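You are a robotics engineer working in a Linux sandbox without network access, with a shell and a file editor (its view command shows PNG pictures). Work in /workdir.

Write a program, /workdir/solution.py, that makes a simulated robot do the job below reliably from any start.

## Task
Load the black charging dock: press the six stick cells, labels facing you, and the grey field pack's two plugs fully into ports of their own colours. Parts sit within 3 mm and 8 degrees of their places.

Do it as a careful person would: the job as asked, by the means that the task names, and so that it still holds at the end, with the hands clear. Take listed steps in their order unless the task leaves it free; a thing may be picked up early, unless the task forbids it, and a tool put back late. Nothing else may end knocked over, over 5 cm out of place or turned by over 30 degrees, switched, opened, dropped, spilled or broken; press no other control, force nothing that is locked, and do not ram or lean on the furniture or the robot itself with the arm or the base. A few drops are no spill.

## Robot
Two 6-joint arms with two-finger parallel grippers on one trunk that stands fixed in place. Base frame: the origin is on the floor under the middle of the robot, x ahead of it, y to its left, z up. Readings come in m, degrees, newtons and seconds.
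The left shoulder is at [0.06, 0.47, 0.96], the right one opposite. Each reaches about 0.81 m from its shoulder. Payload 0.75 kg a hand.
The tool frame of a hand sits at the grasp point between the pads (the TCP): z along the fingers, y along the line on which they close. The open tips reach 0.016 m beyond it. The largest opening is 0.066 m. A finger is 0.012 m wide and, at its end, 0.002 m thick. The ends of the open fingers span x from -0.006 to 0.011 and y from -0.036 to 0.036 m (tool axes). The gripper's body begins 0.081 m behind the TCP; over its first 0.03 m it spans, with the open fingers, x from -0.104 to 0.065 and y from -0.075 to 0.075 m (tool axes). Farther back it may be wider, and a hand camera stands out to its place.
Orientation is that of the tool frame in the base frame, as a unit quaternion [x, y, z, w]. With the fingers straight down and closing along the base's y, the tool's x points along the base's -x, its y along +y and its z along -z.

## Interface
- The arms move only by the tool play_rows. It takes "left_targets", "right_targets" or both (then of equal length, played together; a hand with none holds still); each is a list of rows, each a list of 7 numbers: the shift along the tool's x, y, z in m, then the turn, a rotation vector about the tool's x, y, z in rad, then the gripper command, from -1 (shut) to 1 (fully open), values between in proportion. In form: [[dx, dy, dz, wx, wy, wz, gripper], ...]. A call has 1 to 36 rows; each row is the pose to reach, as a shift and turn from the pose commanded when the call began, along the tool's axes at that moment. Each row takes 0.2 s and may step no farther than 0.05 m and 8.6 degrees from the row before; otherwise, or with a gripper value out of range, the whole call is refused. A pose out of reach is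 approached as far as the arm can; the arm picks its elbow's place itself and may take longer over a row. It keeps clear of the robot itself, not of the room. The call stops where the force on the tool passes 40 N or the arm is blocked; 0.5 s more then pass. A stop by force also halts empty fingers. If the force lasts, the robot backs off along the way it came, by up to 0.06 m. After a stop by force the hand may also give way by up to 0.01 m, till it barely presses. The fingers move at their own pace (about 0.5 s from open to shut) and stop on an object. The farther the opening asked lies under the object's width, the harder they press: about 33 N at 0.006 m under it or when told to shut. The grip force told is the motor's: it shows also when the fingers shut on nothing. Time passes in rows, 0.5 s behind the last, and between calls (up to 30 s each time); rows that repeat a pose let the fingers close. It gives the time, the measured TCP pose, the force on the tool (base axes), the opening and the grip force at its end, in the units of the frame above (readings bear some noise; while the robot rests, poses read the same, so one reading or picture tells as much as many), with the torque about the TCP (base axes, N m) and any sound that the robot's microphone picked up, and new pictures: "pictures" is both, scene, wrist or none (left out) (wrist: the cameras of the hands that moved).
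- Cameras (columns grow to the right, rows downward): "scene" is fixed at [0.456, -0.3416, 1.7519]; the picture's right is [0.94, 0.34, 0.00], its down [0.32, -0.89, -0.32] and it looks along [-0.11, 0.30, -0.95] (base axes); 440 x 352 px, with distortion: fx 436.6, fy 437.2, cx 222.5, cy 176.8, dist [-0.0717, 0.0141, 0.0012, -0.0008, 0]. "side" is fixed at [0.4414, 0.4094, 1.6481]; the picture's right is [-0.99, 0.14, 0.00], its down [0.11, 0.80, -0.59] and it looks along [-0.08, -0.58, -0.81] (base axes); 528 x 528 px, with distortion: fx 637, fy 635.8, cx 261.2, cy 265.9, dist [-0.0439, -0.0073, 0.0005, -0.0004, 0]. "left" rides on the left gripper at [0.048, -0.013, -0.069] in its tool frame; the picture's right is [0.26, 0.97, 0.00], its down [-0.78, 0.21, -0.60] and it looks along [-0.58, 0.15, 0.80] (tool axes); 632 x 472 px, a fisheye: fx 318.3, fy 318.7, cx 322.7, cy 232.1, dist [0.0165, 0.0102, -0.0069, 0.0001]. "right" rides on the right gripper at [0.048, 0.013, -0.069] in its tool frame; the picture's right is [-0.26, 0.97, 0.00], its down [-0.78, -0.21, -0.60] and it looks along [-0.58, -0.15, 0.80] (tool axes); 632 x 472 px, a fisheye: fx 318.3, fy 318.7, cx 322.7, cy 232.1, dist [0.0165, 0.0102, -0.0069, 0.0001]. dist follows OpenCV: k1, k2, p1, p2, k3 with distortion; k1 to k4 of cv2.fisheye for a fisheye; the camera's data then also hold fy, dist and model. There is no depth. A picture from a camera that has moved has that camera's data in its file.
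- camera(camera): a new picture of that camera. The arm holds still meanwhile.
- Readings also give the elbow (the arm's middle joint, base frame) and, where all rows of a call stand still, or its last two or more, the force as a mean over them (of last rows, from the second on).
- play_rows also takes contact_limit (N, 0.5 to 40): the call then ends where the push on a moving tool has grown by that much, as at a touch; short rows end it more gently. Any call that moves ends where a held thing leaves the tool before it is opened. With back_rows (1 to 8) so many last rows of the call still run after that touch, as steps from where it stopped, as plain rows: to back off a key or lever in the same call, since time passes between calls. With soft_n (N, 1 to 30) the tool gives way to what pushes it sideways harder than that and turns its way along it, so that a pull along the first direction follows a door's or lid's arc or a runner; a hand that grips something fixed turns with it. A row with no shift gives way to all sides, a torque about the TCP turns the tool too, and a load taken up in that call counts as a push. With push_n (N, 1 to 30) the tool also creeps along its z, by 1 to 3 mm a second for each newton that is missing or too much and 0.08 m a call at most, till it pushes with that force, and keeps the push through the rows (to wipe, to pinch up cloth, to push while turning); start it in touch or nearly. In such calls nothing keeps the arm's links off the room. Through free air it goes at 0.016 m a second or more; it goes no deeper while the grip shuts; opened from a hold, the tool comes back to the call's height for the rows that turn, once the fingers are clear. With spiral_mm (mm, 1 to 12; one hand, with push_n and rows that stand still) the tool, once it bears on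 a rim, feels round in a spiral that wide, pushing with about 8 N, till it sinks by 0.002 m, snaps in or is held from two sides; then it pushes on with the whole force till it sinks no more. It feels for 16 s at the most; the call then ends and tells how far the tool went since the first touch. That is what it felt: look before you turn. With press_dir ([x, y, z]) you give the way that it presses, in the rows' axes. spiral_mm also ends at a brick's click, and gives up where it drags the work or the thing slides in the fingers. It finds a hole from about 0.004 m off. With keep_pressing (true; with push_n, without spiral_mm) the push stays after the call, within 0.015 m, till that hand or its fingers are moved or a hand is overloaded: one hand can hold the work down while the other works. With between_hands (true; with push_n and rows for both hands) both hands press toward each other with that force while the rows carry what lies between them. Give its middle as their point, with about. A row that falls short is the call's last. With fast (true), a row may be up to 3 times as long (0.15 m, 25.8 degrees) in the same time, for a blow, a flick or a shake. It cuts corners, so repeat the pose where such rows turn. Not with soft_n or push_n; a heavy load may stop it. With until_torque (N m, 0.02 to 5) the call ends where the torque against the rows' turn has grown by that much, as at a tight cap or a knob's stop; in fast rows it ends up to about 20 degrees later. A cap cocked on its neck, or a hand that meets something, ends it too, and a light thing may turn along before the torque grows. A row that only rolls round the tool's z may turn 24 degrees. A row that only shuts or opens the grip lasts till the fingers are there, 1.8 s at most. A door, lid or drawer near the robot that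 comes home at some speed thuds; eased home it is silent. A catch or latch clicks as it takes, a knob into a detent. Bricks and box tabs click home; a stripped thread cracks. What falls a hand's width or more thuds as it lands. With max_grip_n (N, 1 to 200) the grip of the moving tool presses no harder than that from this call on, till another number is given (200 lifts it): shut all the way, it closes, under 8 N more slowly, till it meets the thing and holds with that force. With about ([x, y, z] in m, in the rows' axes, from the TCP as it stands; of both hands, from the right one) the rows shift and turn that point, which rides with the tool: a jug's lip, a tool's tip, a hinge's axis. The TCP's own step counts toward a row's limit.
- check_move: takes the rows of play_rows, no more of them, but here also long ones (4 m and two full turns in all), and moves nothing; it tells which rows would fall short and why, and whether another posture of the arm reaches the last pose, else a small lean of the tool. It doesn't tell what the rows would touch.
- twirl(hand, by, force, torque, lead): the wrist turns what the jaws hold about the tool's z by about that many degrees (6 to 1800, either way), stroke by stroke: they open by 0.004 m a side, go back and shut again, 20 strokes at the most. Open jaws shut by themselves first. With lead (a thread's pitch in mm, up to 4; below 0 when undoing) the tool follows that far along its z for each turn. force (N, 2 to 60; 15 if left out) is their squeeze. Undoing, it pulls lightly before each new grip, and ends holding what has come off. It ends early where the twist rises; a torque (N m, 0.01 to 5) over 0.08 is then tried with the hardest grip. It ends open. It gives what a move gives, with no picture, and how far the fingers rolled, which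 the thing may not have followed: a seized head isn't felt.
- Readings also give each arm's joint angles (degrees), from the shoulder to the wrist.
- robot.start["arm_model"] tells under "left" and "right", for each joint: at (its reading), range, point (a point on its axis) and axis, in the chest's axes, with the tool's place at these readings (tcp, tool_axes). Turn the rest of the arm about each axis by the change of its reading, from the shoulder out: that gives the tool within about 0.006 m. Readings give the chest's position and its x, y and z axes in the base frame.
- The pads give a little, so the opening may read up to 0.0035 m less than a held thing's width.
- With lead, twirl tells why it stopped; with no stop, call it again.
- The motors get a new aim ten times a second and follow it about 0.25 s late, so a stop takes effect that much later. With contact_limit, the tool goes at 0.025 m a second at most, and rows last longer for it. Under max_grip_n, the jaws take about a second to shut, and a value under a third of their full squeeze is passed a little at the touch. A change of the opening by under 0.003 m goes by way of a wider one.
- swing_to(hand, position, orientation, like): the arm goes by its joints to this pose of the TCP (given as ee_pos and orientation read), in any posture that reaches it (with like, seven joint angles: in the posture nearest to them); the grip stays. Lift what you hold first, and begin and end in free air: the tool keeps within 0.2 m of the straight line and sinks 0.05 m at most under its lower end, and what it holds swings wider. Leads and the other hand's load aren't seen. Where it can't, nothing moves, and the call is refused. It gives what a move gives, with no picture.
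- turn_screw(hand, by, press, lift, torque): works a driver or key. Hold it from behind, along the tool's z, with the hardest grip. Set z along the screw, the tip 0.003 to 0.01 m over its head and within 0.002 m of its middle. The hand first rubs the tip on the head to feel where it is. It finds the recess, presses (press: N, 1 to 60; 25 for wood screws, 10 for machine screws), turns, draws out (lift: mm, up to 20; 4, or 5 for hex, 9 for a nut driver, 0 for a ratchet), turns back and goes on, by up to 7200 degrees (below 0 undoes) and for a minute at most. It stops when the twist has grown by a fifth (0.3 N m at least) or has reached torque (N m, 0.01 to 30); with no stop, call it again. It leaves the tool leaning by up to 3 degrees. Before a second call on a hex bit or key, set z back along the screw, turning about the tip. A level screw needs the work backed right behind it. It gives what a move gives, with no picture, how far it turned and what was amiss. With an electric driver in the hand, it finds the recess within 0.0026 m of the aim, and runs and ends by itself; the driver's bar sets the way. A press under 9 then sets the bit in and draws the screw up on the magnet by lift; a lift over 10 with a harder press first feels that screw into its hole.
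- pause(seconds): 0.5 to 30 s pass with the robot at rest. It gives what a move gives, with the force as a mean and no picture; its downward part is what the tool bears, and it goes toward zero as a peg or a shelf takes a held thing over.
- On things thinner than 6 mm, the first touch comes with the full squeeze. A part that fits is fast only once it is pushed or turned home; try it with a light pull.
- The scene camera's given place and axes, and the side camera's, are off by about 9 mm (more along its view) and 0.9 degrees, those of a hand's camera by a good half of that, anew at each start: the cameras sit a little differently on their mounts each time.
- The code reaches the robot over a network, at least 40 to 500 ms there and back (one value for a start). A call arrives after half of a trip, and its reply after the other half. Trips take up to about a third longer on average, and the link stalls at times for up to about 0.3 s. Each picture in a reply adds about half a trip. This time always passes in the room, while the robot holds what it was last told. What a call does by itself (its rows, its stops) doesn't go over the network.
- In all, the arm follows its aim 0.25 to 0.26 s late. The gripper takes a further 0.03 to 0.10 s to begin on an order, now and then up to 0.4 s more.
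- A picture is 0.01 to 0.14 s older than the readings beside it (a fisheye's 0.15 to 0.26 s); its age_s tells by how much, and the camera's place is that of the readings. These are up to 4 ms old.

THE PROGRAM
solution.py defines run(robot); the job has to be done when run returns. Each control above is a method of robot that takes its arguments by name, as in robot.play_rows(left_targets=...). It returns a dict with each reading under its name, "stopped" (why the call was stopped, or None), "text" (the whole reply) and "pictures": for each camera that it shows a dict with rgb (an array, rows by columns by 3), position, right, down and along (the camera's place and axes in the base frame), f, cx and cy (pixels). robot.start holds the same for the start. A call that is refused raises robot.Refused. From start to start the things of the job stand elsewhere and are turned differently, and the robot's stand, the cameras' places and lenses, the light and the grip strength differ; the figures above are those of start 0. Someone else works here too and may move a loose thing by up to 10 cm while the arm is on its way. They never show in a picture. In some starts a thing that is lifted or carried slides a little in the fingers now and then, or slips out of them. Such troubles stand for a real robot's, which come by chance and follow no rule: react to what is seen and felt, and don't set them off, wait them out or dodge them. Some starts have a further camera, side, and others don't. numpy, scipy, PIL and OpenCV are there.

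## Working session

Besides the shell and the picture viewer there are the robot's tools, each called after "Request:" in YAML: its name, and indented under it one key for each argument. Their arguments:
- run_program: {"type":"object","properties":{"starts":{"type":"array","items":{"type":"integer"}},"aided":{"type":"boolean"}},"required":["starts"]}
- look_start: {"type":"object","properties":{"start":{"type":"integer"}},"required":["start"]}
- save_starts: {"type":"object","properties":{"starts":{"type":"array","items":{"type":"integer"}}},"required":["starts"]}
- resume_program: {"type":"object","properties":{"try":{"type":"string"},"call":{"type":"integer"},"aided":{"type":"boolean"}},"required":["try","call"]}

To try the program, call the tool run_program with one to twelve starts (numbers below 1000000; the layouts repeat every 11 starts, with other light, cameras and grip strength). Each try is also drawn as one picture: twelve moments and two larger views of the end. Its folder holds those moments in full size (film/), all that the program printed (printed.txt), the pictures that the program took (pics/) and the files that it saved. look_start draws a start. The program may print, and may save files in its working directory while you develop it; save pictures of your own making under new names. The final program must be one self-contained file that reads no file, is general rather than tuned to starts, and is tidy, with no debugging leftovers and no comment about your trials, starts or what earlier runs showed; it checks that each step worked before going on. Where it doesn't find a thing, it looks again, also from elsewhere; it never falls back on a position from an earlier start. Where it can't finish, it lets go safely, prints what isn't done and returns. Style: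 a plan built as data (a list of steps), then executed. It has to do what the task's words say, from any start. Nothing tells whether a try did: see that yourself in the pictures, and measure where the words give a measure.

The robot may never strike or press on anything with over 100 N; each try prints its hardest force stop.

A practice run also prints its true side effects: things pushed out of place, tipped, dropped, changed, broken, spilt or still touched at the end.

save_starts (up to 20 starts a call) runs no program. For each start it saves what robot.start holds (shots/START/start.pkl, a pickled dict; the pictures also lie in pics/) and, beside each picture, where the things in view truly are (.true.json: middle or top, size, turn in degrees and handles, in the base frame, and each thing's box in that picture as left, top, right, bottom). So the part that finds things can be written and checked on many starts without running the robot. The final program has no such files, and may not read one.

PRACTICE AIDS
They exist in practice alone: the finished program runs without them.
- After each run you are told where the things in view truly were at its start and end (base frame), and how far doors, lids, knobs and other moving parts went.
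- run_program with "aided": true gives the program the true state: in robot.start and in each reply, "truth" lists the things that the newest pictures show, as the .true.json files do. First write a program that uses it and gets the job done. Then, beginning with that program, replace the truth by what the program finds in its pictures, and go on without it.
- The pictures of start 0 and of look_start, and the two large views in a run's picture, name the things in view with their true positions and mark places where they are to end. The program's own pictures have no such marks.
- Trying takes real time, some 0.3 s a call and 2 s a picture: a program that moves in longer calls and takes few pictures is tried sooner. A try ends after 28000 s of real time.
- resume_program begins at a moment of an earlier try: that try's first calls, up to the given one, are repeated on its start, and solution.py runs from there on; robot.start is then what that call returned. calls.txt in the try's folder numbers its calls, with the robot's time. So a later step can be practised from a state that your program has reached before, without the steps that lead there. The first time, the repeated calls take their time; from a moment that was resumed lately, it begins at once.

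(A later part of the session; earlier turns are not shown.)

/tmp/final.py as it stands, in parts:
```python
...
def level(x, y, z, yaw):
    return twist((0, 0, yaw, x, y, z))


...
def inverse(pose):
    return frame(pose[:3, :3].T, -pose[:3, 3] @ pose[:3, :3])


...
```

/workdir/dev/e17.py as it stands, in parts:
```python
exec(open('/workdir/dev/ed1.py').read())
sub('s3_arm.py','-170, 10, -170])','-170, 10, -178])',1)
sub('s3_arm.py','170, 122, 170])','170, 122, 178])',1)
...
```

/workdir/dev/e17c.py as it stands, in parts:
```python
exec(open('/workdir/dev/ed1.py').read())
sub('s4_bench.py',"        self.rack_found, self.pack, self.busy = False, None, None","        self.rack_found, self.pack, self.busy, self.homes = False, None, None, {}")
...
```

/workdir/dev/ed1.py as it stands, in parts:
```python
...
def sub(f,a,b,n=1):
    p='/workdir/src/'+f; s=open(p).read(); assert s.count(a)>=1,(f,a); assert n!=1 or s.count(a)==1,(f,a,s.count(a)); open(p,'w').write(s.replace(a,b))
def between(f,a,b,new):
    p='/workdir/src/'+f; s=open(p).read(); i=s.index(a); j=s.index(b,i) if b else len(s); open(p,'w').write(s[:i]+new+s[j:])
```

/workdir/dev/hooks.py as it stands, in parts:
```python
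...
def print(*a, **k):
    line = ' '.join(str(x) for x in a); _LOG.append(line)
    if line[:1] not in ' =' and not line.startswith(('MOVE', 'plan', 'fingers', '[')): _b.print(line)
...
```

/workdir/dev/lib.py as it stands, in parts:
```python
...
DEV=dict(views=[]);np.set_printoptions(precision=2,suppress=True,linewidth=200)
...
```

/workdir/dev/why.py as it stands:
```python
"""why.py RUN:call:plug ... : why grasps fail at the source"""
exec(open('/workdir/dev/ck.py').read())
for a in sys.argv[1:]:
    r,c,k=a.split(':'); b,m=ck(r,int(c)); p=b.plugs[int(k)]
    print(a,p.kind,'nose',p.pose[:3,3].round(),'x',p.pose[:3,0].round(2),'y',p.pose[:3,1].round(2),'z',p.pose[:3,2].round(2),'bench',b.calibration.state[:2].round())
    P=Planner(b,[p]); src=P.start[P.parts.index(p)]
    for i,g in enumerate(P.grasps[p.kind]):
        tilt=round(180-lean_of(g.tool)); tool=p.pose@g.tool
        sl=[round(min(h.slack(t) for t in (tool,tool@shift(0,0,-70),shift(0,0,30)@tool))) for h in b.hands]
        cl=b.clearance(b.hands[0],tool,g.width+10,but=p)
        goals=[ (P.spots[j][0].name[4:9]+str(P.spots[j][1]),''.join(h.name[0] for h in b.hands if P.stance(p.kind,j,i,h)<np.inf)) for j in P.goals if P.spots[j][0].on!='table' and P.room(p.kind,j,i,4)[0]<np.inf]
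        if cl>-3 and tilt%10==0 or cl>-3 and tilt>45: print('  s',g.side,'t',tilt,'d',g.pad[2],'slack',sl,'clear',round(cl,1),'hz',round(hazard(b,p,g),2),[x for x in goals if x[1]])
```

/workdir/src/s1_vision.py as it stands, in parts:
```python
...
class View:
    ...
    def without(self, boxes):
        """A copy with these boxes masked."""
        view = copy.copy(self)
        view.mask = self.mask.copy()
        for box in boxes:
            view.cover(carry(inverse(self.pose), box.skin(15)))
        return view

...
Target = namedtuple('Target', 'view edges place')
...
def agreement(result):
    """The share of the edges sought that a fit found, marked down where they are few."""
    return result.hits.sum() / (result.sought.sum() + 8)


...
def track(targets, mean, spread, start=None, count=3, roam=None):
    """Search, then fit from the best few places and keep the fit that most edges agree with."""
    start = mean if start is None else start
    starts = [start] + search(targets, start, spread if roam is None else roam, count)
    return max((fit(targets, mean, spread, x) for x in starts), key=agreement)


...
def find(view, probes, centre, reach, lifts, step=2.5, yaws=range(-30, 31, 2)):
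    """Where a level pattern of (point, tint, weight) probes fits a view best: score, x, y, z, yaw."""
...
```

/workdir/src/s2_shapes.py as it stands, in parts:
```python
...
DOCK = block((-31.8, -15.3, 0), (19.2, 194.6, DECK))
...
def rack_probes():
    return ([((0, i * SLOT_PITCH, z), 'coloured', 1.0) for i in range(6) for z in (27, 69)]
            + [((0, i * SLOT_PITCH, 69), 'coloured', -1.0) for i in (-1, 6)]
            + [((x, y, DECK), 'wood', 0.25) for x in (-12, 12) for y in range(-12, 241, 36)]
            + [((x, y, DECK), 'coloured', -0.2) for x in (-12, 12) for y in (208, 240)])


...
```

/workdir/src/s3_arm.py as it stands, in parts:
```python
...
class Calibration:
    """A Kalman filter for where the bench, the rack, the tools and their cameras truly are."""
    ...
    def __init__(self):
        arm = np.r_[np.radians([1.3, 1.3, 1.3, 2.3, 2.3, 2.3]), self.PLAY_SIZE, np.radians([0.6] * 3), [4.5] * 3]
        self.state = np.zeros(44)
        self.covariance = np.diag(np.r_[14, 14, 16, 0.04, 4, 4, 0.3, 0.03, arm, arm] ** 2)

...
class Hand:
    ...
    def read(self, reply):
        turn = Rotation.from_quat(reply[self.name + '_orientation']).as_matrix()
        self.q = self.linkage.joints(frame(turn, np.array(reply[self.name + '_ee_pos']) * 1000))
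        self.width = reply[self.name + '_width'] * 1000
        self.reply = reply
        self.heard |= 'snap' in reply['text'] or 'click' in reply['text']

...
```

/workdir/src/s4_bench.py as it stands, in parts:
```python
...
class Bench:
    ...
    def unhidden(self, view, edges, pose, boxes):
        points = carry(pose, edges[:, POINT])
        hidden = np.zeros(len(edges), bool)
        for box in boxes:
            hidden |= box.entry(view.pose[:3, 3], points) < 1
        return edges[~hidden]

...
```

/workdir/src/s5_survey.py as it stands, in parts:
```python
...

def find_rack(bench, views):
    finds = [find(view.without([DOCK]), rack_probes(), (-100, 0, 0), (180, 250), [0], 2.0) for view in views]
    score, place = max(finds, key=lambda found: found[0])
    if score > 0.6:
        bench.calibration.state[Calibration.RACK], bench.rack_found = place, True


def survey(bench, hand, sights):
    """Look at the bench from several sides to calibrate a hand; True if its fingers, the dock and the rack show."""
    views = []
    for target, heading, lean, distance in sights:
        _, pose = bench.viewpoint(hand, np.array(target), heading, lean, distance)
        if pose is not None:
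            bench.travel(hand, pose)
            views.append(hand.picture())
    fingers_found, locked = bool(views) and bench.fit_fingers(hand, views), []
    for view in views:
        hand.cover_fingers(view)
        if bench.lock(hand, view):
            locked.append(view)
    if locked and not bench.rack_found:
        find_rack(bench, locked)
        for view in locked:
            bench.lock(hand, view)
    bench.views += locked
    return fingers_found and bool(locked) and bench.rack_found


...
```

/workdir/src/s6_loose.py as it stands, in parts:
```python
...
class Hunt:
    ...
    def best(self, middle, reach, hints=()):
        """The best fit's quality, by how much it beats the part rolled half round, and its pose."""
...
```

```bash
cd /workdir; python3 dev/why.py 019_start66:875:0 019_start66:949:0 019_start66:527:0 019_start65:322:0 019_start65:384:0 2>&1 | cut -c1-170
```

```text
019_start66:875:0 yellow nose [-135.  253.    6.] x [-0.29  0.1   0.95] y [ 0.93 -0.19  0.3 ] z [ 0.21  0.98 -0.04] bench [ 571. -172.]
  s 180 t 62 d 14.72 slack [-5, 23] clear -2.8 hz 0.12 [('wide 180', 'rl')]
019_start66:949:0 yellow nose [-202.  245.    3.] x [ 0.01 -0.01  1.  ] y [ 0.54 -0.84 -0.01] z [ 0.84  0.54 -0.01] bench [ 571. -172.]
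  s 180 t 62 d 14.72 slack [-6, 26] clear -0.1 hz 0.44 [('wide 180', 'rl')]
  s 180 t 70 d 13.6 slack [-5, 29] clear -0.6 hz 0.42 []
  s 180 t 90 d 12.3 slack [-5, 32] clear -0.6 hz 0.19 []
  s 180 t 110 d 13.6 slack [13, 32] clear -0.8 hz 0.0 []
019_start66:527:0 yellow nose [-145.  245.    9.] x [ 0.91 -0.34  0.23] y [ 0.21 -0.09 -0.97] z [ 0.36  0.93 -0.01] bench [ 572. -173.]
  s 90 t 55 d 10.0 slack [-11, 37] clear -1.5 hz 1.51 [('yello0', 'r'), ('wide 180', 'l')]
  s 90 t 55 d 15.0 slack [-11, 37] clear 2.4 hz 1.14 [('yello0', 'r'), ('wide 180', 'l')]
  s 90 t 62 d 14.72 slack [-6, 36] clear 2.6 hz 1.14 [('wide 180', 'l')]
  s 90 t 70 d 13.6 slack [-5, 36] clear 2.0 hz 1.14 []
  s 90 t 90 d 12.3 slack [-5, 37] clear 2.1 hz 1.14 []
  s 90 t 110 d 13.6 slack [-5, 28] clear 1.9 hz 1.15 []
019_start65:322:0 yellow nose [-97. 240.  -0.] x [-0.43  0.9   0.01] y [-0.9  -0.43  0.01] z [ 0.01 -0.01  1.  ] bench [ 573. -175.]
  s 0 t 0 d 10.0 slack [-5, -6] clear 4.2 hz 2.79 []
  s 0 t 10 d 10.0 slack [-5, -6] clear 4.4 hz 2.51 []
  s 0 t 20 d 10.0 slack [-5, -6] clear 4.6 hz 0.7 [('wide 0', 'rl')]
  s 0 t 30 d 10.0 slack [-5, -12] clear 5.0 hz 0.0 [('wide 0', 'rl')]
  s 0 t 40 d 10.0 slack [-5, -19] clear 1.0 hz 0.02 [('yello0', 'r'), ('wide 0', 'rl')]
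  s 90 t 0 d 10.0 slack [-5, -6] clear 11.2 hz 3.35 []
  s 90 t 10 d 10.0 slack [-5, -6] clear 9.9 hz 2.4 []
  s 90 t 20 d 10.0 slack [-5, -6] clear 8.4 hz 1.17 [('wide 0', 'r'), ('wide 180', 'l')]
  s 90 t 30 d 10.0 slack [-8, -6] clear 6.4 hz 0.34 [('wide 0', 'r'), ('wide 180', 'l')]
  s 180 t 0 d 10.0 slack [-5, -6] clear 4.2 hz 2.68 []
  s 180 t 10 d 10.0 slack [-5, 22] clear 4.1 hz 2.88 []
  s 180 t 20 d 10.0 slack [-5, 29] clear 4.0 hz 3.32 [('wide 180', 'rl')]
  s 180 t 30 d 10.0 slack [-5, 34] clear 4.1 hz 5.7 [('wide 180', 'rl')]
  s 180 t 40 d 10.0 slack [-5, 21] clear 4.0 hz 7.32 [('wide 180', 'rl')]
  s 180 t 50 d 10.0 slack [-7, 14] clear 2.3 hz 6.77 [('wide 180', 'rl')]
  s 180 t 55 d 10.0 slack [-8, 15] clear 0.4 hz 7.33 [('wide 180', 'rl')]
  s 270 t 0 d 10.0 slack [-5, -6] clear 10.7 hz 2.97 []
  s 270 t 10 d 10.0 slack [-5, -1] clear 10.9 hz 3.44 []
  s 270 t 20 d 10.0 slack [-5, 18] clear 10.3 hz 3.2 [('wide 0', 'l'), ('wide 180', 'r')]
  s 270 t 30 d 10.0 slack [-5, 20] clear 9.9 hz 3.1 [('wide 0', 'l'), ('wide 180', 'r')]
  s 270 t 40 d 10.0 slack [17, 20] clear 9.0 hz 2.64 [('wide 0', 'l'), ('wide 180', 'r')]
  s 270 t 50 d 10.0 slack [21, 19] clear 1.3 hz 2.16 [('wide 0', 'l'), ('wide 180', 'r')]
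  s 270 t 55 d 10.0 slack [22, 18] clear -0.7 hz 1.93 [('wide 0', 'l')]
  s 180 t 55 d 15.0 slack [-7, 15] clear 1.2 hz 7.1 [('wide 180', 'rl')]
  s 270 t 55 d 15.0 slack [23, 18] clear 2.5 hz 1.78 [('wide 0', 'l')]
019_start65:384:0 yellow nose [-103.  254.    1.] x [-0.8   0.55  0.22] y [-0.59 -0.79 -0.18] z [ 0.07 -0.28  0.96] bench [ 573. -175.]
  s 0 t 0 d 10.0 slack [-5, -6] clear 2.0 hz 2.51 []
  s 0 t 10 d 10.0 slack [-5, -8] clear 2.7 hz 2.01 []
  s 0 t 20 d 10.0 slack [-5, -16] clear 3.0 hz 0.04 [('wide 0', 'rl')]
  s 0 t 30 d 10.0 slack [-5, -23] clear 2.0 hz 0.0 [('wide 0', 'rl')]
  s 90 t 0 d 10.0 slack [-5, -6] clear 9.4 hz 2.88 []
  s 90 t 10 d 10.0 slack [-5, -6] clear 10.1 hz 2.0 []
  s 90 t 20 d 10.0 slack [-5, -6] clear 9.4 hz 0.89 [('wide 0', 'r'), ('wide 180', 'l')]
  s 90 t 30 d 10.0 slack [-5, -6] clear 8.8 hz 0.03 [('wide 0', 'r'), ('wide 180', 'l')]
  s 90 t 40 d 10.0 slack [-10, -6] clear 7.7 hz 0.0 [('wide 0', 'r'), ('wide 180', 'l')]
  s 180 t 0 d 10.0 slack [-5, -6] clear 2.1 hz 2.28 []
  s 180 t 10 d 10.0 slack [-5, -6] clear 1.7 hz 2.85 []
  s 180 t 20 d 10.0 slack [-5, 21] clear 1.9 hz 2.76 [('wide 180', 'rl')]
  s 180 t 30 d 10.0 slack [-5, 30] clear 1.9 hz 2.75 [('wide 180', 'rl')]
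  s 180 t 40 d 10.0 slack [-5, 36] clear 1.7 hz 2.36 [('wide 180', 'rl')]
  s 180 t 50 d 10.0 slack [-5, 21] clear 1.7 hz 1.21 [('wide 180', 'rl')]
  s 180 t 55 d 10.0 slack [-5, 15] clear 1.7 hz 0.0 [('wide 180', 'rl')]
  s 270 t 0 d 10.0 slack [-5, -6] clear 9.3 hz 2.42 []
  s 270 t 10 d 10.0 slack [-5, -6] clear 8.7 hz 3.3 []
  s 270 t 20 d 10.0 slack [12, -6] clear 8.4 hz 3.7 [('wide 0', 'l'), ('wide 180', 'r')]
  s 180 t 55 d 15.0 slack [-5, 15] clear 3.7 hz 0.0 [('wide 180', 'rl')]
  s 180 t 62 d 14.72 slack [-6, 9] clear 3.8 hz 0.0 [('wide 180', 'rl')]
```

```bash
cd /workdir
cat > dev/e20.py <<'E'
exec(open('/workdir/dev/ed1.py').read())
between('s5_survey.py','def find_rack','def survey','''def find_rack(bench, views):
    """Seek the rack in each view, and keep the place that fits all of them best."""
    fits = []
    for sighting in views:
        score, place = find(sighting.without([DOCK]), rack_probes(), (-100, 0, 0), (180, 250), [0], 2.0)
        if score > 0.6:
            targets = [Target(view, bench.unhidden(view, bench.RACK_EDGES, level(*place), [DOCK]),
                              lambda x, view=view: inverse(view.pose) @ level(*x)) for view in views]
            fits.append(track(targets, place, np.diag([4, 4, 0.3, 0.03])))
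            print('    rack', round(score, 2), place, fits[-1].state, agreement(fits[-1]))  # DEV
    if fits and max(map(agreement, fits)) > 0.5:
        bench.calibration.state[Calibration.RACK], bench.rack_found = max(fits, key=agreement).state, True


''')
sub('s3_arm.py','np.r_[14, 14, 16, 0.04, 4, 4, 0.3, 0.03, arm, arm]','np.r_[14, 14, 16, 0.04, 0.8, 0.8, 0.3, 0.006, arm, arm]',1)
E
cat dev/ed1.py; cat dev/lib.py | head -20
```

```text
import re
def sub(f,a,b,n=1):
    p='/workdir/src/'+f; s=open(p).read(); assert s.count(a)>=1,(f,a); assert n!=1 or s.count(a)==1,(f,a,s.count(a)); open(p,'w').write(s.replace(a,b))
def between(f,a,b,new):
    p='/workdir/src/'+f; s=open(p).read(); i=s.index(a); j=s.index(b,i) if b else len(s); open(p,'w').write(s[:i]+new+s[j:])
import sys,glob,pickle,json,os
sys.path.insert(0,'/workdir')
from mont import mont
def _src(upto=99):
    return [f for f in sorted(glob.glob('/workdir/src/s*.py'))]
for _f in _src(): exec(compile(open(_f).read(),_f,'exec'))
DEV=dict(views=[]);np.set_printoptions(precision=2,suppress=True,linewidth=200)
def bgr(v): return np.ascontiguousarray(np.clip(v.image[...,2::-1],0,255).astype(np.uint8))
def overlay(view,items,sc=1,crop=None,gamma=1.0,mask=False):
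    im=bgr(view)
    if gamma!=1: im=(255*(im/255.)**gamma).astype(np.uint8)
    x0,y0,x1,y1=crop or (0,0,im.shape[1],im.shape[0])
    if mask: cv2.drawContours(im,cv2.findContours(view.mask,cv2.RETR_LIST,1)[0],-1,(255,0,255),1)
    im=cv2.getRectSubPix(im,(x1-x0,y1-y0),((x0+x1-1)/2,(y0+y1-1)/2))
    im=cv2.resize(im,None,fx=sc,fy=sc,interpolation=cv2.INTER_CUBIC)
    for k,(edges,pose) in enumerate(items):
        _,px,_=view.visible(edges,pose)
        for p in px: cv2.circle(im,tuple(np.round((p-(x0,y0)+.5)*sc-.5).astype(int)),1 if sc>1.5 else 0,((0,255,0),(255,0,255),(0,255,255))[k%3],-1)
    return im
def around(view,P,r):
```

```bash
cd /workdir && ls && ls src dev | head -100 && wc -l src/*.py && cat dev/e20.py
```

```text
dev
mk.sh
mkfinal.sh
mont.py
old
pics
runs
shots
solution.py
src
src_v1
start0
v
dev:
ba.py
ba2.py
base0.py
ck.py
e1.py
e17.py
e17b.py
e17c.py
e2.py
e20.py
e3.py
ed1.py
f1.py
fe.py
fv.py
geo.py
hooks.py
hu.py
k1.py
k2.py
kin0.py
leads.pkl
lh.py
lib.py
lo.py
lp.py
m1.py
m10.py
m11.py
m12.py
m2.py
m3.py
m9.py
mon.sh
ov.py
pc.py
pl.sh
ps.py
pt.py
pv.py
q1.py
q2.py
q3.py
q4.py
q5.py
q6.py
r1.py
r2.py
rs.py
show.py
st.py
sv.py
t1.py
t2.py
t3.py
t4.py
t5.py
t6.py
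t7.py
t8.py
t9.py
tk.py
tr.py
why.py
why2.py
why3.py
x1.py
x2.py
x3.py
x4.py
x5.py
x6.py
yt.py

src:
s0_geometry.py
s1_vision.py
s2_shapes.py
s3_arm.py
s4_bench.py
s5_survey.py
s6_loose.py
s7_planner.py
s8_steps.py
s9_plan.py
   132 src/s0_geometry.py
   310 src/s1_vision.py
   164 src/s2_shapes.py
   246 src/s3_arm.py
   250 src/s4_bench.py
   144 src/s5_survey.py
   218 src/s6_loose.py
   228 src/s7_planner.py
   331 src/s8_steps.py
    81 src/s9_plan.py
  2104 total
exec(open('/workdir/dev/ed1.py').read())
between('s5_survey.py','def find_rack','def survey','''def find_rack(bench, views):
    """Seek the rack in each view, and keep the place that fits all of them best."""
    fits = []
    for sighting in views:
        score, place = find(sighting.without([DOCK]), rack_probes(), (-100, 0, 0), (180, 250), [0], 2.0)
        if score > 0.6:
            targets = [Target(view, bench.unhidden(view, bench.RACK_EDGES, level(*place), [DOCK]),
                              lambda x, view=view: inverse(view.pose) @ level(*x)) for view in views]
            fits.append(track(targets, place, np.diag([4, 4, 0.3, 0.03])))
            print('    rack', round(score, 2), place, fits[-1].state, agreement(fits[-1]))  # DEV
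    if fits and max(map(agreement, fits)) > 0.5:
        bench.calibration.state[Calibration.RACK], bench.rack_found = max(fits, key=agreement).state, True


''')
sub('s3_arm.py','np.r_[14, 14, 16, 0.04, 4, 4, 0.3, 0.03, arm, arm]','np.r_[14, 14, 16, 0.04, 0.8, 0.8, 0.3, 0.006, arm, arm]',1)
```

```bash
cd /workdir && cat src/s8*.py
```

```text
# ---------------------------------------------------------------- taking and inserting

SHOULDER = np.radians([0, 1, 0, 0, 0, 0])


def confirm(bench, part, hand):
    """See whether a part is still about where it was, and refine its pose."""
    view, held_fast = bench.look(hand), part.site and part in bench.cells
    pose, share = bench.refit(part, [view], part.pose, (0.02, 0.02, 0.04, 0.6, 0.6, 1.0) if held_fast else (0.06, 0.06, 0.08, 1.5, 1.5, 0.7))
    print('    confirm', round(share, 2), untwist(inverse(part.pose) @ pose))  # DEV
    if share < 0.45:
        moved = bench.refit(part, [view], part.pose, (0.1, 0.1, 0.15, 4, 4, 2))
        print('    confirm wide', round(moved[1], 2), untwist(inverse(part.pose) @ moved[0]))  # DEV
        pose, share = moved if moved[1] > 0.6 else (pose, share)
    found = share > (0.42 if part in bench.cells else 0.3)
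    if found:
        part.pose = pose
    return found


def check_load(bench, hand):
    """See that the hand still holds its part; True if it has not slid since the last look."""
    before = hand.part.grasp
    if not bench.look(hand).holds:
        raise Setback(f'the {hand.part.name} is not seen in the hand')
    return np.linalg.norm((hand.part.grasp - before)[:3, 3]) < 2.5


def draw_back(hand, distance):
    hand.glide([hand.tool() @ shift(0, 0, -distance)], 16.0)


def close_in(hand, grasp, tool):
    """Bring the open fingers to a tool pose that they are nearly at; False if they don't get there."""
    for allowed in (3, 3.5, 4.5):
        hand.play([hand.aim + SHOULDER * np.degrees(hand.steer(grasp.pad, carry(tool, grasp.pad), 2))] * 2)
        print('    grasp error', untwist(inverse(tool) @ hand.tool())[3:])  # DEV
        if np.linalg.norm((hand.tool() - tool)[:3, 3]) < allowed:
            return True
        hand.glide([shift(0, 0, 7) @ tool, shift(0, 0, 3) @ tool])
    return False


def come_near(bench, part, hand, grasp):
    """Open the fingers for a grasp and come along them to a little way before it."""
    hand.opening, tool = grasp.width + grasp.gap, part.pose @ grasp.tool
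    bench.travel(hand, tool @ shift(0, 0, -part.back_off))
    if part.back_off > 30:
        hand.glide([tool @ shift(0, 0, -30)], 16.0)


def lift(hand, part, grasp):
    rise = 15 + (part.site.clear if part.site else 15)
    hand.part, hand.pad, part.site = part, grasp.pad, None
    part.grasp = inverse(hand.tool() @ hand.mount()) @ part.pose
    hand.glide([shift(0, 0, rise) @ hand.tool()])


def take(bench, part, hand, grasp):
    """Grasp a part and lift it clear."""
    def give_up(reason):
        hand.grip(grasp.width + grasp.gap)
        draw_back(hand, part.back_off)
        part.lose(part.pose)
        raise Setback(reason)

    come_near(bench, part, hand, grasp)
    for back in (12, 0):
        if (back or part in bench.plugs or not part.site) and not confirm(bench, part, hand):
            give_up(f'the {part.name} is not where it was')
        dip = bench.dip(part.pose @ grasp.tool, hand.opening)
        tool = shift(0, 0, max(0, dip - 0.7)) @ part.pose @ grasp.tool
        if dip > 7 or hand.slack(tool) < 2 or bench.clearance(hand, tool, hand.opening, but=part) < -2:
            give_up(f'the {part.name} has moved out of reach')
        hand.glide([shift(0, 0, 2) @ tool @ shift(0, 0, -back)])
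    if not close_in(hand, grasp, tool):
        give_up(f'the hand did not get to the {part.name}')
    hand.grip(0)
    print('    width', hand.width)  # DEV
    if not grasp.width - 3 < hand.width < grasp.width + 1:
        give_up(f'the fingers missed the {part.name}')
    lift(hand, part, grasp)
    check_load(bench, hand)


def draw_out(bench, plug, hand, grasp, goal):
    """Pinch a loose plug's lead and lead the plug to where there is more room."""
    plug.drawn, tool = plug.drawn + 1, plug.pose @ grasp.tool
    come_near(bench, plug, hand, grasp)
    bench.look(hand)
    hand.glide([shift(0, 0, 2) @ tool])
    close_in(hand, grasp, tool)
    hand.grip(0)
    print('    width', hand.width)  # DEV
    lift(hand, plug, grasp)
    lay_down(bench, hand, goal)


def can_insert(bench, hand, seat):
    """Whether the hand has reach and room at a seat, holding its part as it does."""
    tool = hand.carrying_to(seat)
    return all(hand.slack(pose) > 2 and bench.clearance(hand, pose, hand.width + 2) > -1.5
               for pose in (tool, shift(0, 0, 30) @ tool))


def hover(bench, hand, site, turn):
    """Hold the part's nose just over a site's hole, starting anew whenever it slides in the fingers."""
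    for _ in range(5):
        seat = bench.seat(site, turn)
        if not can_insert(bench, hand, seat):
            break
        over = hand.carrying_to(seat @ shift(0, 0, site.clear + 20))
        if np.linalg.norm((over - hand.tool())[:3, 3]) > 30 or np.abs(hand.joints(over) - hand.q).max() > 0.15 or not hand.in_step:
            bench.travel(hand, over)
            if not check_load(bench, hand):
                continue
        mouth = hand.joints(hand.carrying_to(seat @ shift(0, 0, site.catch)))
        floor = hand.tool(mouth)[2, 3] - site.catch + site.clear
        hand.go([hand.raised(hand.q, floor + 14)] + [hand.raised(mouth, floor + 14)] * 2 + [hand.raised(mouth, floor + 3.5)], 5.0)
        if check_load(bench, hand):
            return bench.seat(site, turn)
    raise Setback(f'the {hand.part.name} lies badly in the hand')


def feel_for_hole(hand, site, seat, start):
    """Set the nose lightly on the rim, start mm ahead of the hole, and wag it back, then forward, until it is in."""
    nose, mouth = hand.nose(), carry(seat, (0, 0, site.catch))
    sideways = unit(hand.tool()[:3, 1] * (1, 1, 0))
    axes = np.array([np.cross(sideways, Z), sideways, Z])
    way = np.degrees(hand.steer(nose, mouth + start * axes[0]))
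    hand.play([hand.aim + SHOULDER * (way + 0.3)] * 3, 1.5)
    slopes, strains = hand.levers(nose)
    supple = np.diag([1, 0, 1, 1, 1, 1]) @ strains          # the shoulder sticks too much for fine moves
    steps, strains = supple @ np.linalg.inv(slopes @ supple) @ axes[:2].T, strains @ axes.T
    rest, origin = hand.aim, axes[:2] @ (carry(hand.tool(), nose) - mouth)
    sweep = iter(start + np.r_[np.arange(0, -2.6, -0.5), np.arange(-2.6, 3.3, 0.45)])
    pull, drags, push, rim, goal = 0, {1: 0.7, -1: -0.7}, 1.0, -np.inf, None
    for side in itertools.cycle((1, -1)):
        x, y, z = axes @ (carry(hand.tool(), nose) - mouth)
        print('    feel', np.array([x, y, z]), np.degrees(hand.q - hand.aim), goal, round(pull, 1), round(drags[-side], 1), push)  # DEV
        rim = max(rim, z)
        if hand.heard or z < np.clip(rim, 0.5, 1.0) - 2:
            return True
        if z < np.clip(rim, -0.5, 0.6) - 0.55:
            push, pull, drags[side], goal = push + 1, 0, 0.6 * side, (x, y + 0.5 * side)
        else:
            if goal:
                pull = np.clip(pull + 0.3 * (goal[0] - x), -3, 3)
                drags[-side] = np.clip(drags[-side] + 0.35 * (goal[1] - y), -3.5, 3.5)
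            goal = next(sweep, None), 0.9 * side
        if goal[0] is None or abs(x - start) > 5 or abs(y) > 4 or z > 4 or push > 7 or not hand.in_step:
            return False
        strain = strains @ (pull, drags[side], -push)
        aim = rest + steps @ (goal - origin) + strain
        aim[1] = hand.q[1] + strain[1]
        hand.play([aim] * 2)


def press(hand, site, seat):
    """Push the held part straight down until it snaps in, or sits in the rack; its height over the seat."""
    lowest, hardest = (0.8, 6 if hand.part.kind in HUE else 9) if site.on == 'rack' else (-1.5, 17)
    entry, (_, strains) = carry(inverse(seat), hand.load()[:3, 3]), hand.levers(hand.nose())
    for force in itertools.count(2):
        place = carry(inverse(seat), hand.load()[:3, 3])
        print('    press', place, np.degrees(hand.q - hand.aim), force - 1)  # DEV
        if hand.heard or place[2] < lowest or force > hardest or np.linalg.norm((place - entry)[:2]) > 3 or not hand.in_step:
            return place[2]
        upright = hand.joints(hand.carrying_to(seat @ shift(*entry[:2], place[2])))
        hand.play([upright - hand.SAG + hand.DRAG * (0, 1, 0, 0, 0, 0) - strains @ Z * force])


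def release(bench, hand, latched=False):
    """Open the fingers and draw back; a loose plug gets all the room there is, or its lead would drag it along."""
    part, tool, gap = hand.part, hand.tool(), LEAVING_GAP + 0.5
    if part in bench.plugs and not latched:
        room = {gap: bench.clearance(hand, tool, hand.width + gap, but=part) for gap in (gap, 8, 16, 28, 40)}
        gap = max(wide for wide in room if room[wide] >= min(3, room[gap] - 0.3))
    hand.grip(max(hand.width, 5.5) + gap)
    hand.part, part.grasp, distance = None, None, part.back_off
    aside = shift(*30 * unit(tool[:3, 0] * (1, 1, 0)) + 6 * Z) @ tool
    if gap > 20 and hand.slack(aside) > 6 and bench.clearance(hand, aside, but=part) > 4:
        hand.glide([aside])
        distance -= 25
    draw_back(hand, distance)


def straighten(hand, pose):
    """Ease the push and stand the held part upright at a pose."""
    hand.play([hand.q - hand.SAG + 0.8 * SHOULDER] * 2)
    pinch = carry(inverse(hand.mount() @ hand.part.grasp), hand.pad)
    hand.steer(hand.pad, carry(pose, pinch), 2)


def check_seat(bench, part, site, turn, views, height):
    """See that a part sits in a site; it was left at about this height over the seat."""
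    seat = bench.seat(site, turn)
    fits = [bench.refit(part, views, seat @ shift(0, 0, z), (0.04, 0.04, 0.04, 0.4, 0.4, 1.2), pivot=4)
            for z in span(0, max(height, 3), 3)]
    part.pose, share = max(fits, key=lambda found: found[1])
    print('    seated', part.name, site.name, round(share, 2), untwist(inverse(seat) @ part.pose)[3:], round(lean_of(part.pose), 1))  # DEV
    if share < 0.4 or (part.pose - seat)[2, 3] > sitting_height(site):
        part.lose(seat)
        raise Setback(f'the {part.name} does not sit in {site.name}')
    part.site, part.turn = site, turn


def correct_depth(hand, rise):
    """A nose that stops short of the snap bears on the rim: it is higher, and nearer to the camera, than it looked."""
    sight = hand.part.grasp[:3, 3]
    fall = (hand.tool() @ hand.mount())[2, :3] @ sight
    hand.part.grasp = shift(*sight * min(rise, 4) / min(fall, -30)) @ hand.part.grasp


def insert(bench, hand, site, turn):
    """Carry the held part to a site, press it home, let go and see that it sits there."""
    part = hand.part
    for start in (-0.6, -1.6, 0, -2.2, 0.6):
        seat, hand.heard = hover(bench, hand, site, turn), False
        if feel_for_hole(hand, site, seat, start - 0.6 * (part in bench.plugs)):
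            height = press(hand, site, seat)
            if hand.heard or height < (sitting_height(site) if site.on == 'rack' else 1):
                part.pose = seat @ shift(0, 0, max(height, 0) * (site.on == 'rack'))
                straighten(hand, part.pose)
                release(bench, hand, site.on == 'dock')
                if part in bench.plugs and site.on == 'rack':
                    return part.lose(seat)          # its lead tilts it, so it is studied anew
                return check_seat(bench, part, site, turn, [bench.look(hand)], height)
            if site.on == 'dock' and height < site.catch:
                correct_depth(hand, site.catch - height)
        hand.glide([shift(0, 0, 8) @ hand.carrying_to(seat @ shift(0, 0, site.clear))])
    raise Setback(f'the {part.name} found no way into {site.name}')


def let_fall(bench, hand):
    part, pose = hand.part, hand.load()
    release(bench, hand)
    part.lose(pose)
    hand.go([hand.raised(hand.q, 130)])


def lay_down(bench, hand, pose):
    """Bring the tool down to a pose just over the table and let go there."""
    bench.travel(hand, shift(0, 0, 20) @ pose)
    hand.glide([pose])
    let_fall(bench, hand)


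def resting_place(bench, hand):
    """A tool pose that holds its part just over a free piece of the table."""
    body = hand.part.box.moved(hand.mount() @ hand.part.grasp).skin(10)
    near = open_place(bench, hand.part, hand.load()[:3, 3])[:2] if hand.part in bench.plugs else (-185, 80)
    places = sorted(grid((-185, -160, -80), range(-60, 391, 15)), key=lambda place: np.linalg.norm(place - near))
    for place, tilt, heading in itertools.product(places, (10, 30), (0, -45, 45, -90, 90)):
        pose = tilted(heading, tilt)
        points = carry(pose, np.vstack([body, hand_points(round(hand.width))]))
        pose[:3, 3] = *place - carry(pose, body).mean(0)[:2], 3 - points[:, 2].min()
        if hand.slack(pose) > 10 and gaps(points + pose[:3, 3], bench.boxes() + bench.UNSEEN).min() > 15:
            return pose
    return hand.tool()


def free_hand(bench, hand):
    """After a setback, bring a held part to any site that it can still reach, or else put it down."""
    if hand.holds():
        spots = [spot for spot in bench.free_spots(hand.part) if can_insert(bench, hand, bench.seat(*spot))]
        for spot in spots[:1] + spots[1:][-1:]:
            try:
                if hand.holds():
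                    insert(bench, hand, *spot)
            except Setback as setback:
                print(f'Setback: {setback}.')
    if hand.holds():
        lay_down(bench, hand, resting_place(bench, hand))
    elif hand.part:
        let_fall(bench, hand)


def make_move(bench, move):
    """Carry out a move; True if the part now sits where the plan expects it."""
    DEV['tag'] = getattr(move, 'site', None) and move.site.name or 'pull'; checkpoint(bench, move); print('== ', move.part.name, DEV['tag'], 'call', DEV['n'], move.hand.name, 'side', move.grasp.side, 'tilt', round(180 - lean_of(move.grasp.tool)), move.grasp.pad[2], move.grasp.gap, 'hazard', round(hazard(bench, move.part, move.grasp), 2), 't', move.hand.reply['time_s'])  # DEV
    part, hand, grasp = move[:3]
    tool = part.pose @ grasp.tool
    try:
        if isinstance(move, Pull):
            draw_out(bench, *move)
        else:
            take(bench, part, hand, grasp)
            if move.site.on == 'table':
                lay_down(bench, hand, hand.carrying_to(bench.seat(move.site, move.turn)))
            else:
                insert(bench, hand, move.site, move.turn)
    except Setback as setback:
        print(f'Setback: {setback}.')
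        part.failures.append(tool)
        free_hand(bench, hand)
        return False
    return part.site is not None


def waiting(parts):
    return [part for part in parts if part.pose is not None and not part.docked()]


def load_cells(bench):
    """Dock the cells, looking and planning anew after each setback."""
    for _ in range(12):
        for cell in bench.cells:
            if cell.pose is None:
                seek(bench, cell)
        moves = Planner(bench, waiting(bench.cells)).solve() if waiting(bench.cells) else []
        if not moves:
            return
        for move in moves:
            if not make_move(bench, move):
                break


def load_plugs(bench):
    """Dock the plugs, looking and planning anew before each move, since it shifts the leads."""
    vain_looks = 0
    for _ in range(18):
        if all(plug.docked() for plug in bench.plugs) or vain_looks == 3:
            return
        find_plugs(bench)
        moves = plug_move(bench, waiting(bench.plugs)) if waiting(bench.plugs) else []
        if moves:
            make_move(bench, moves[0])
        else:
            vain_looks += 1
```

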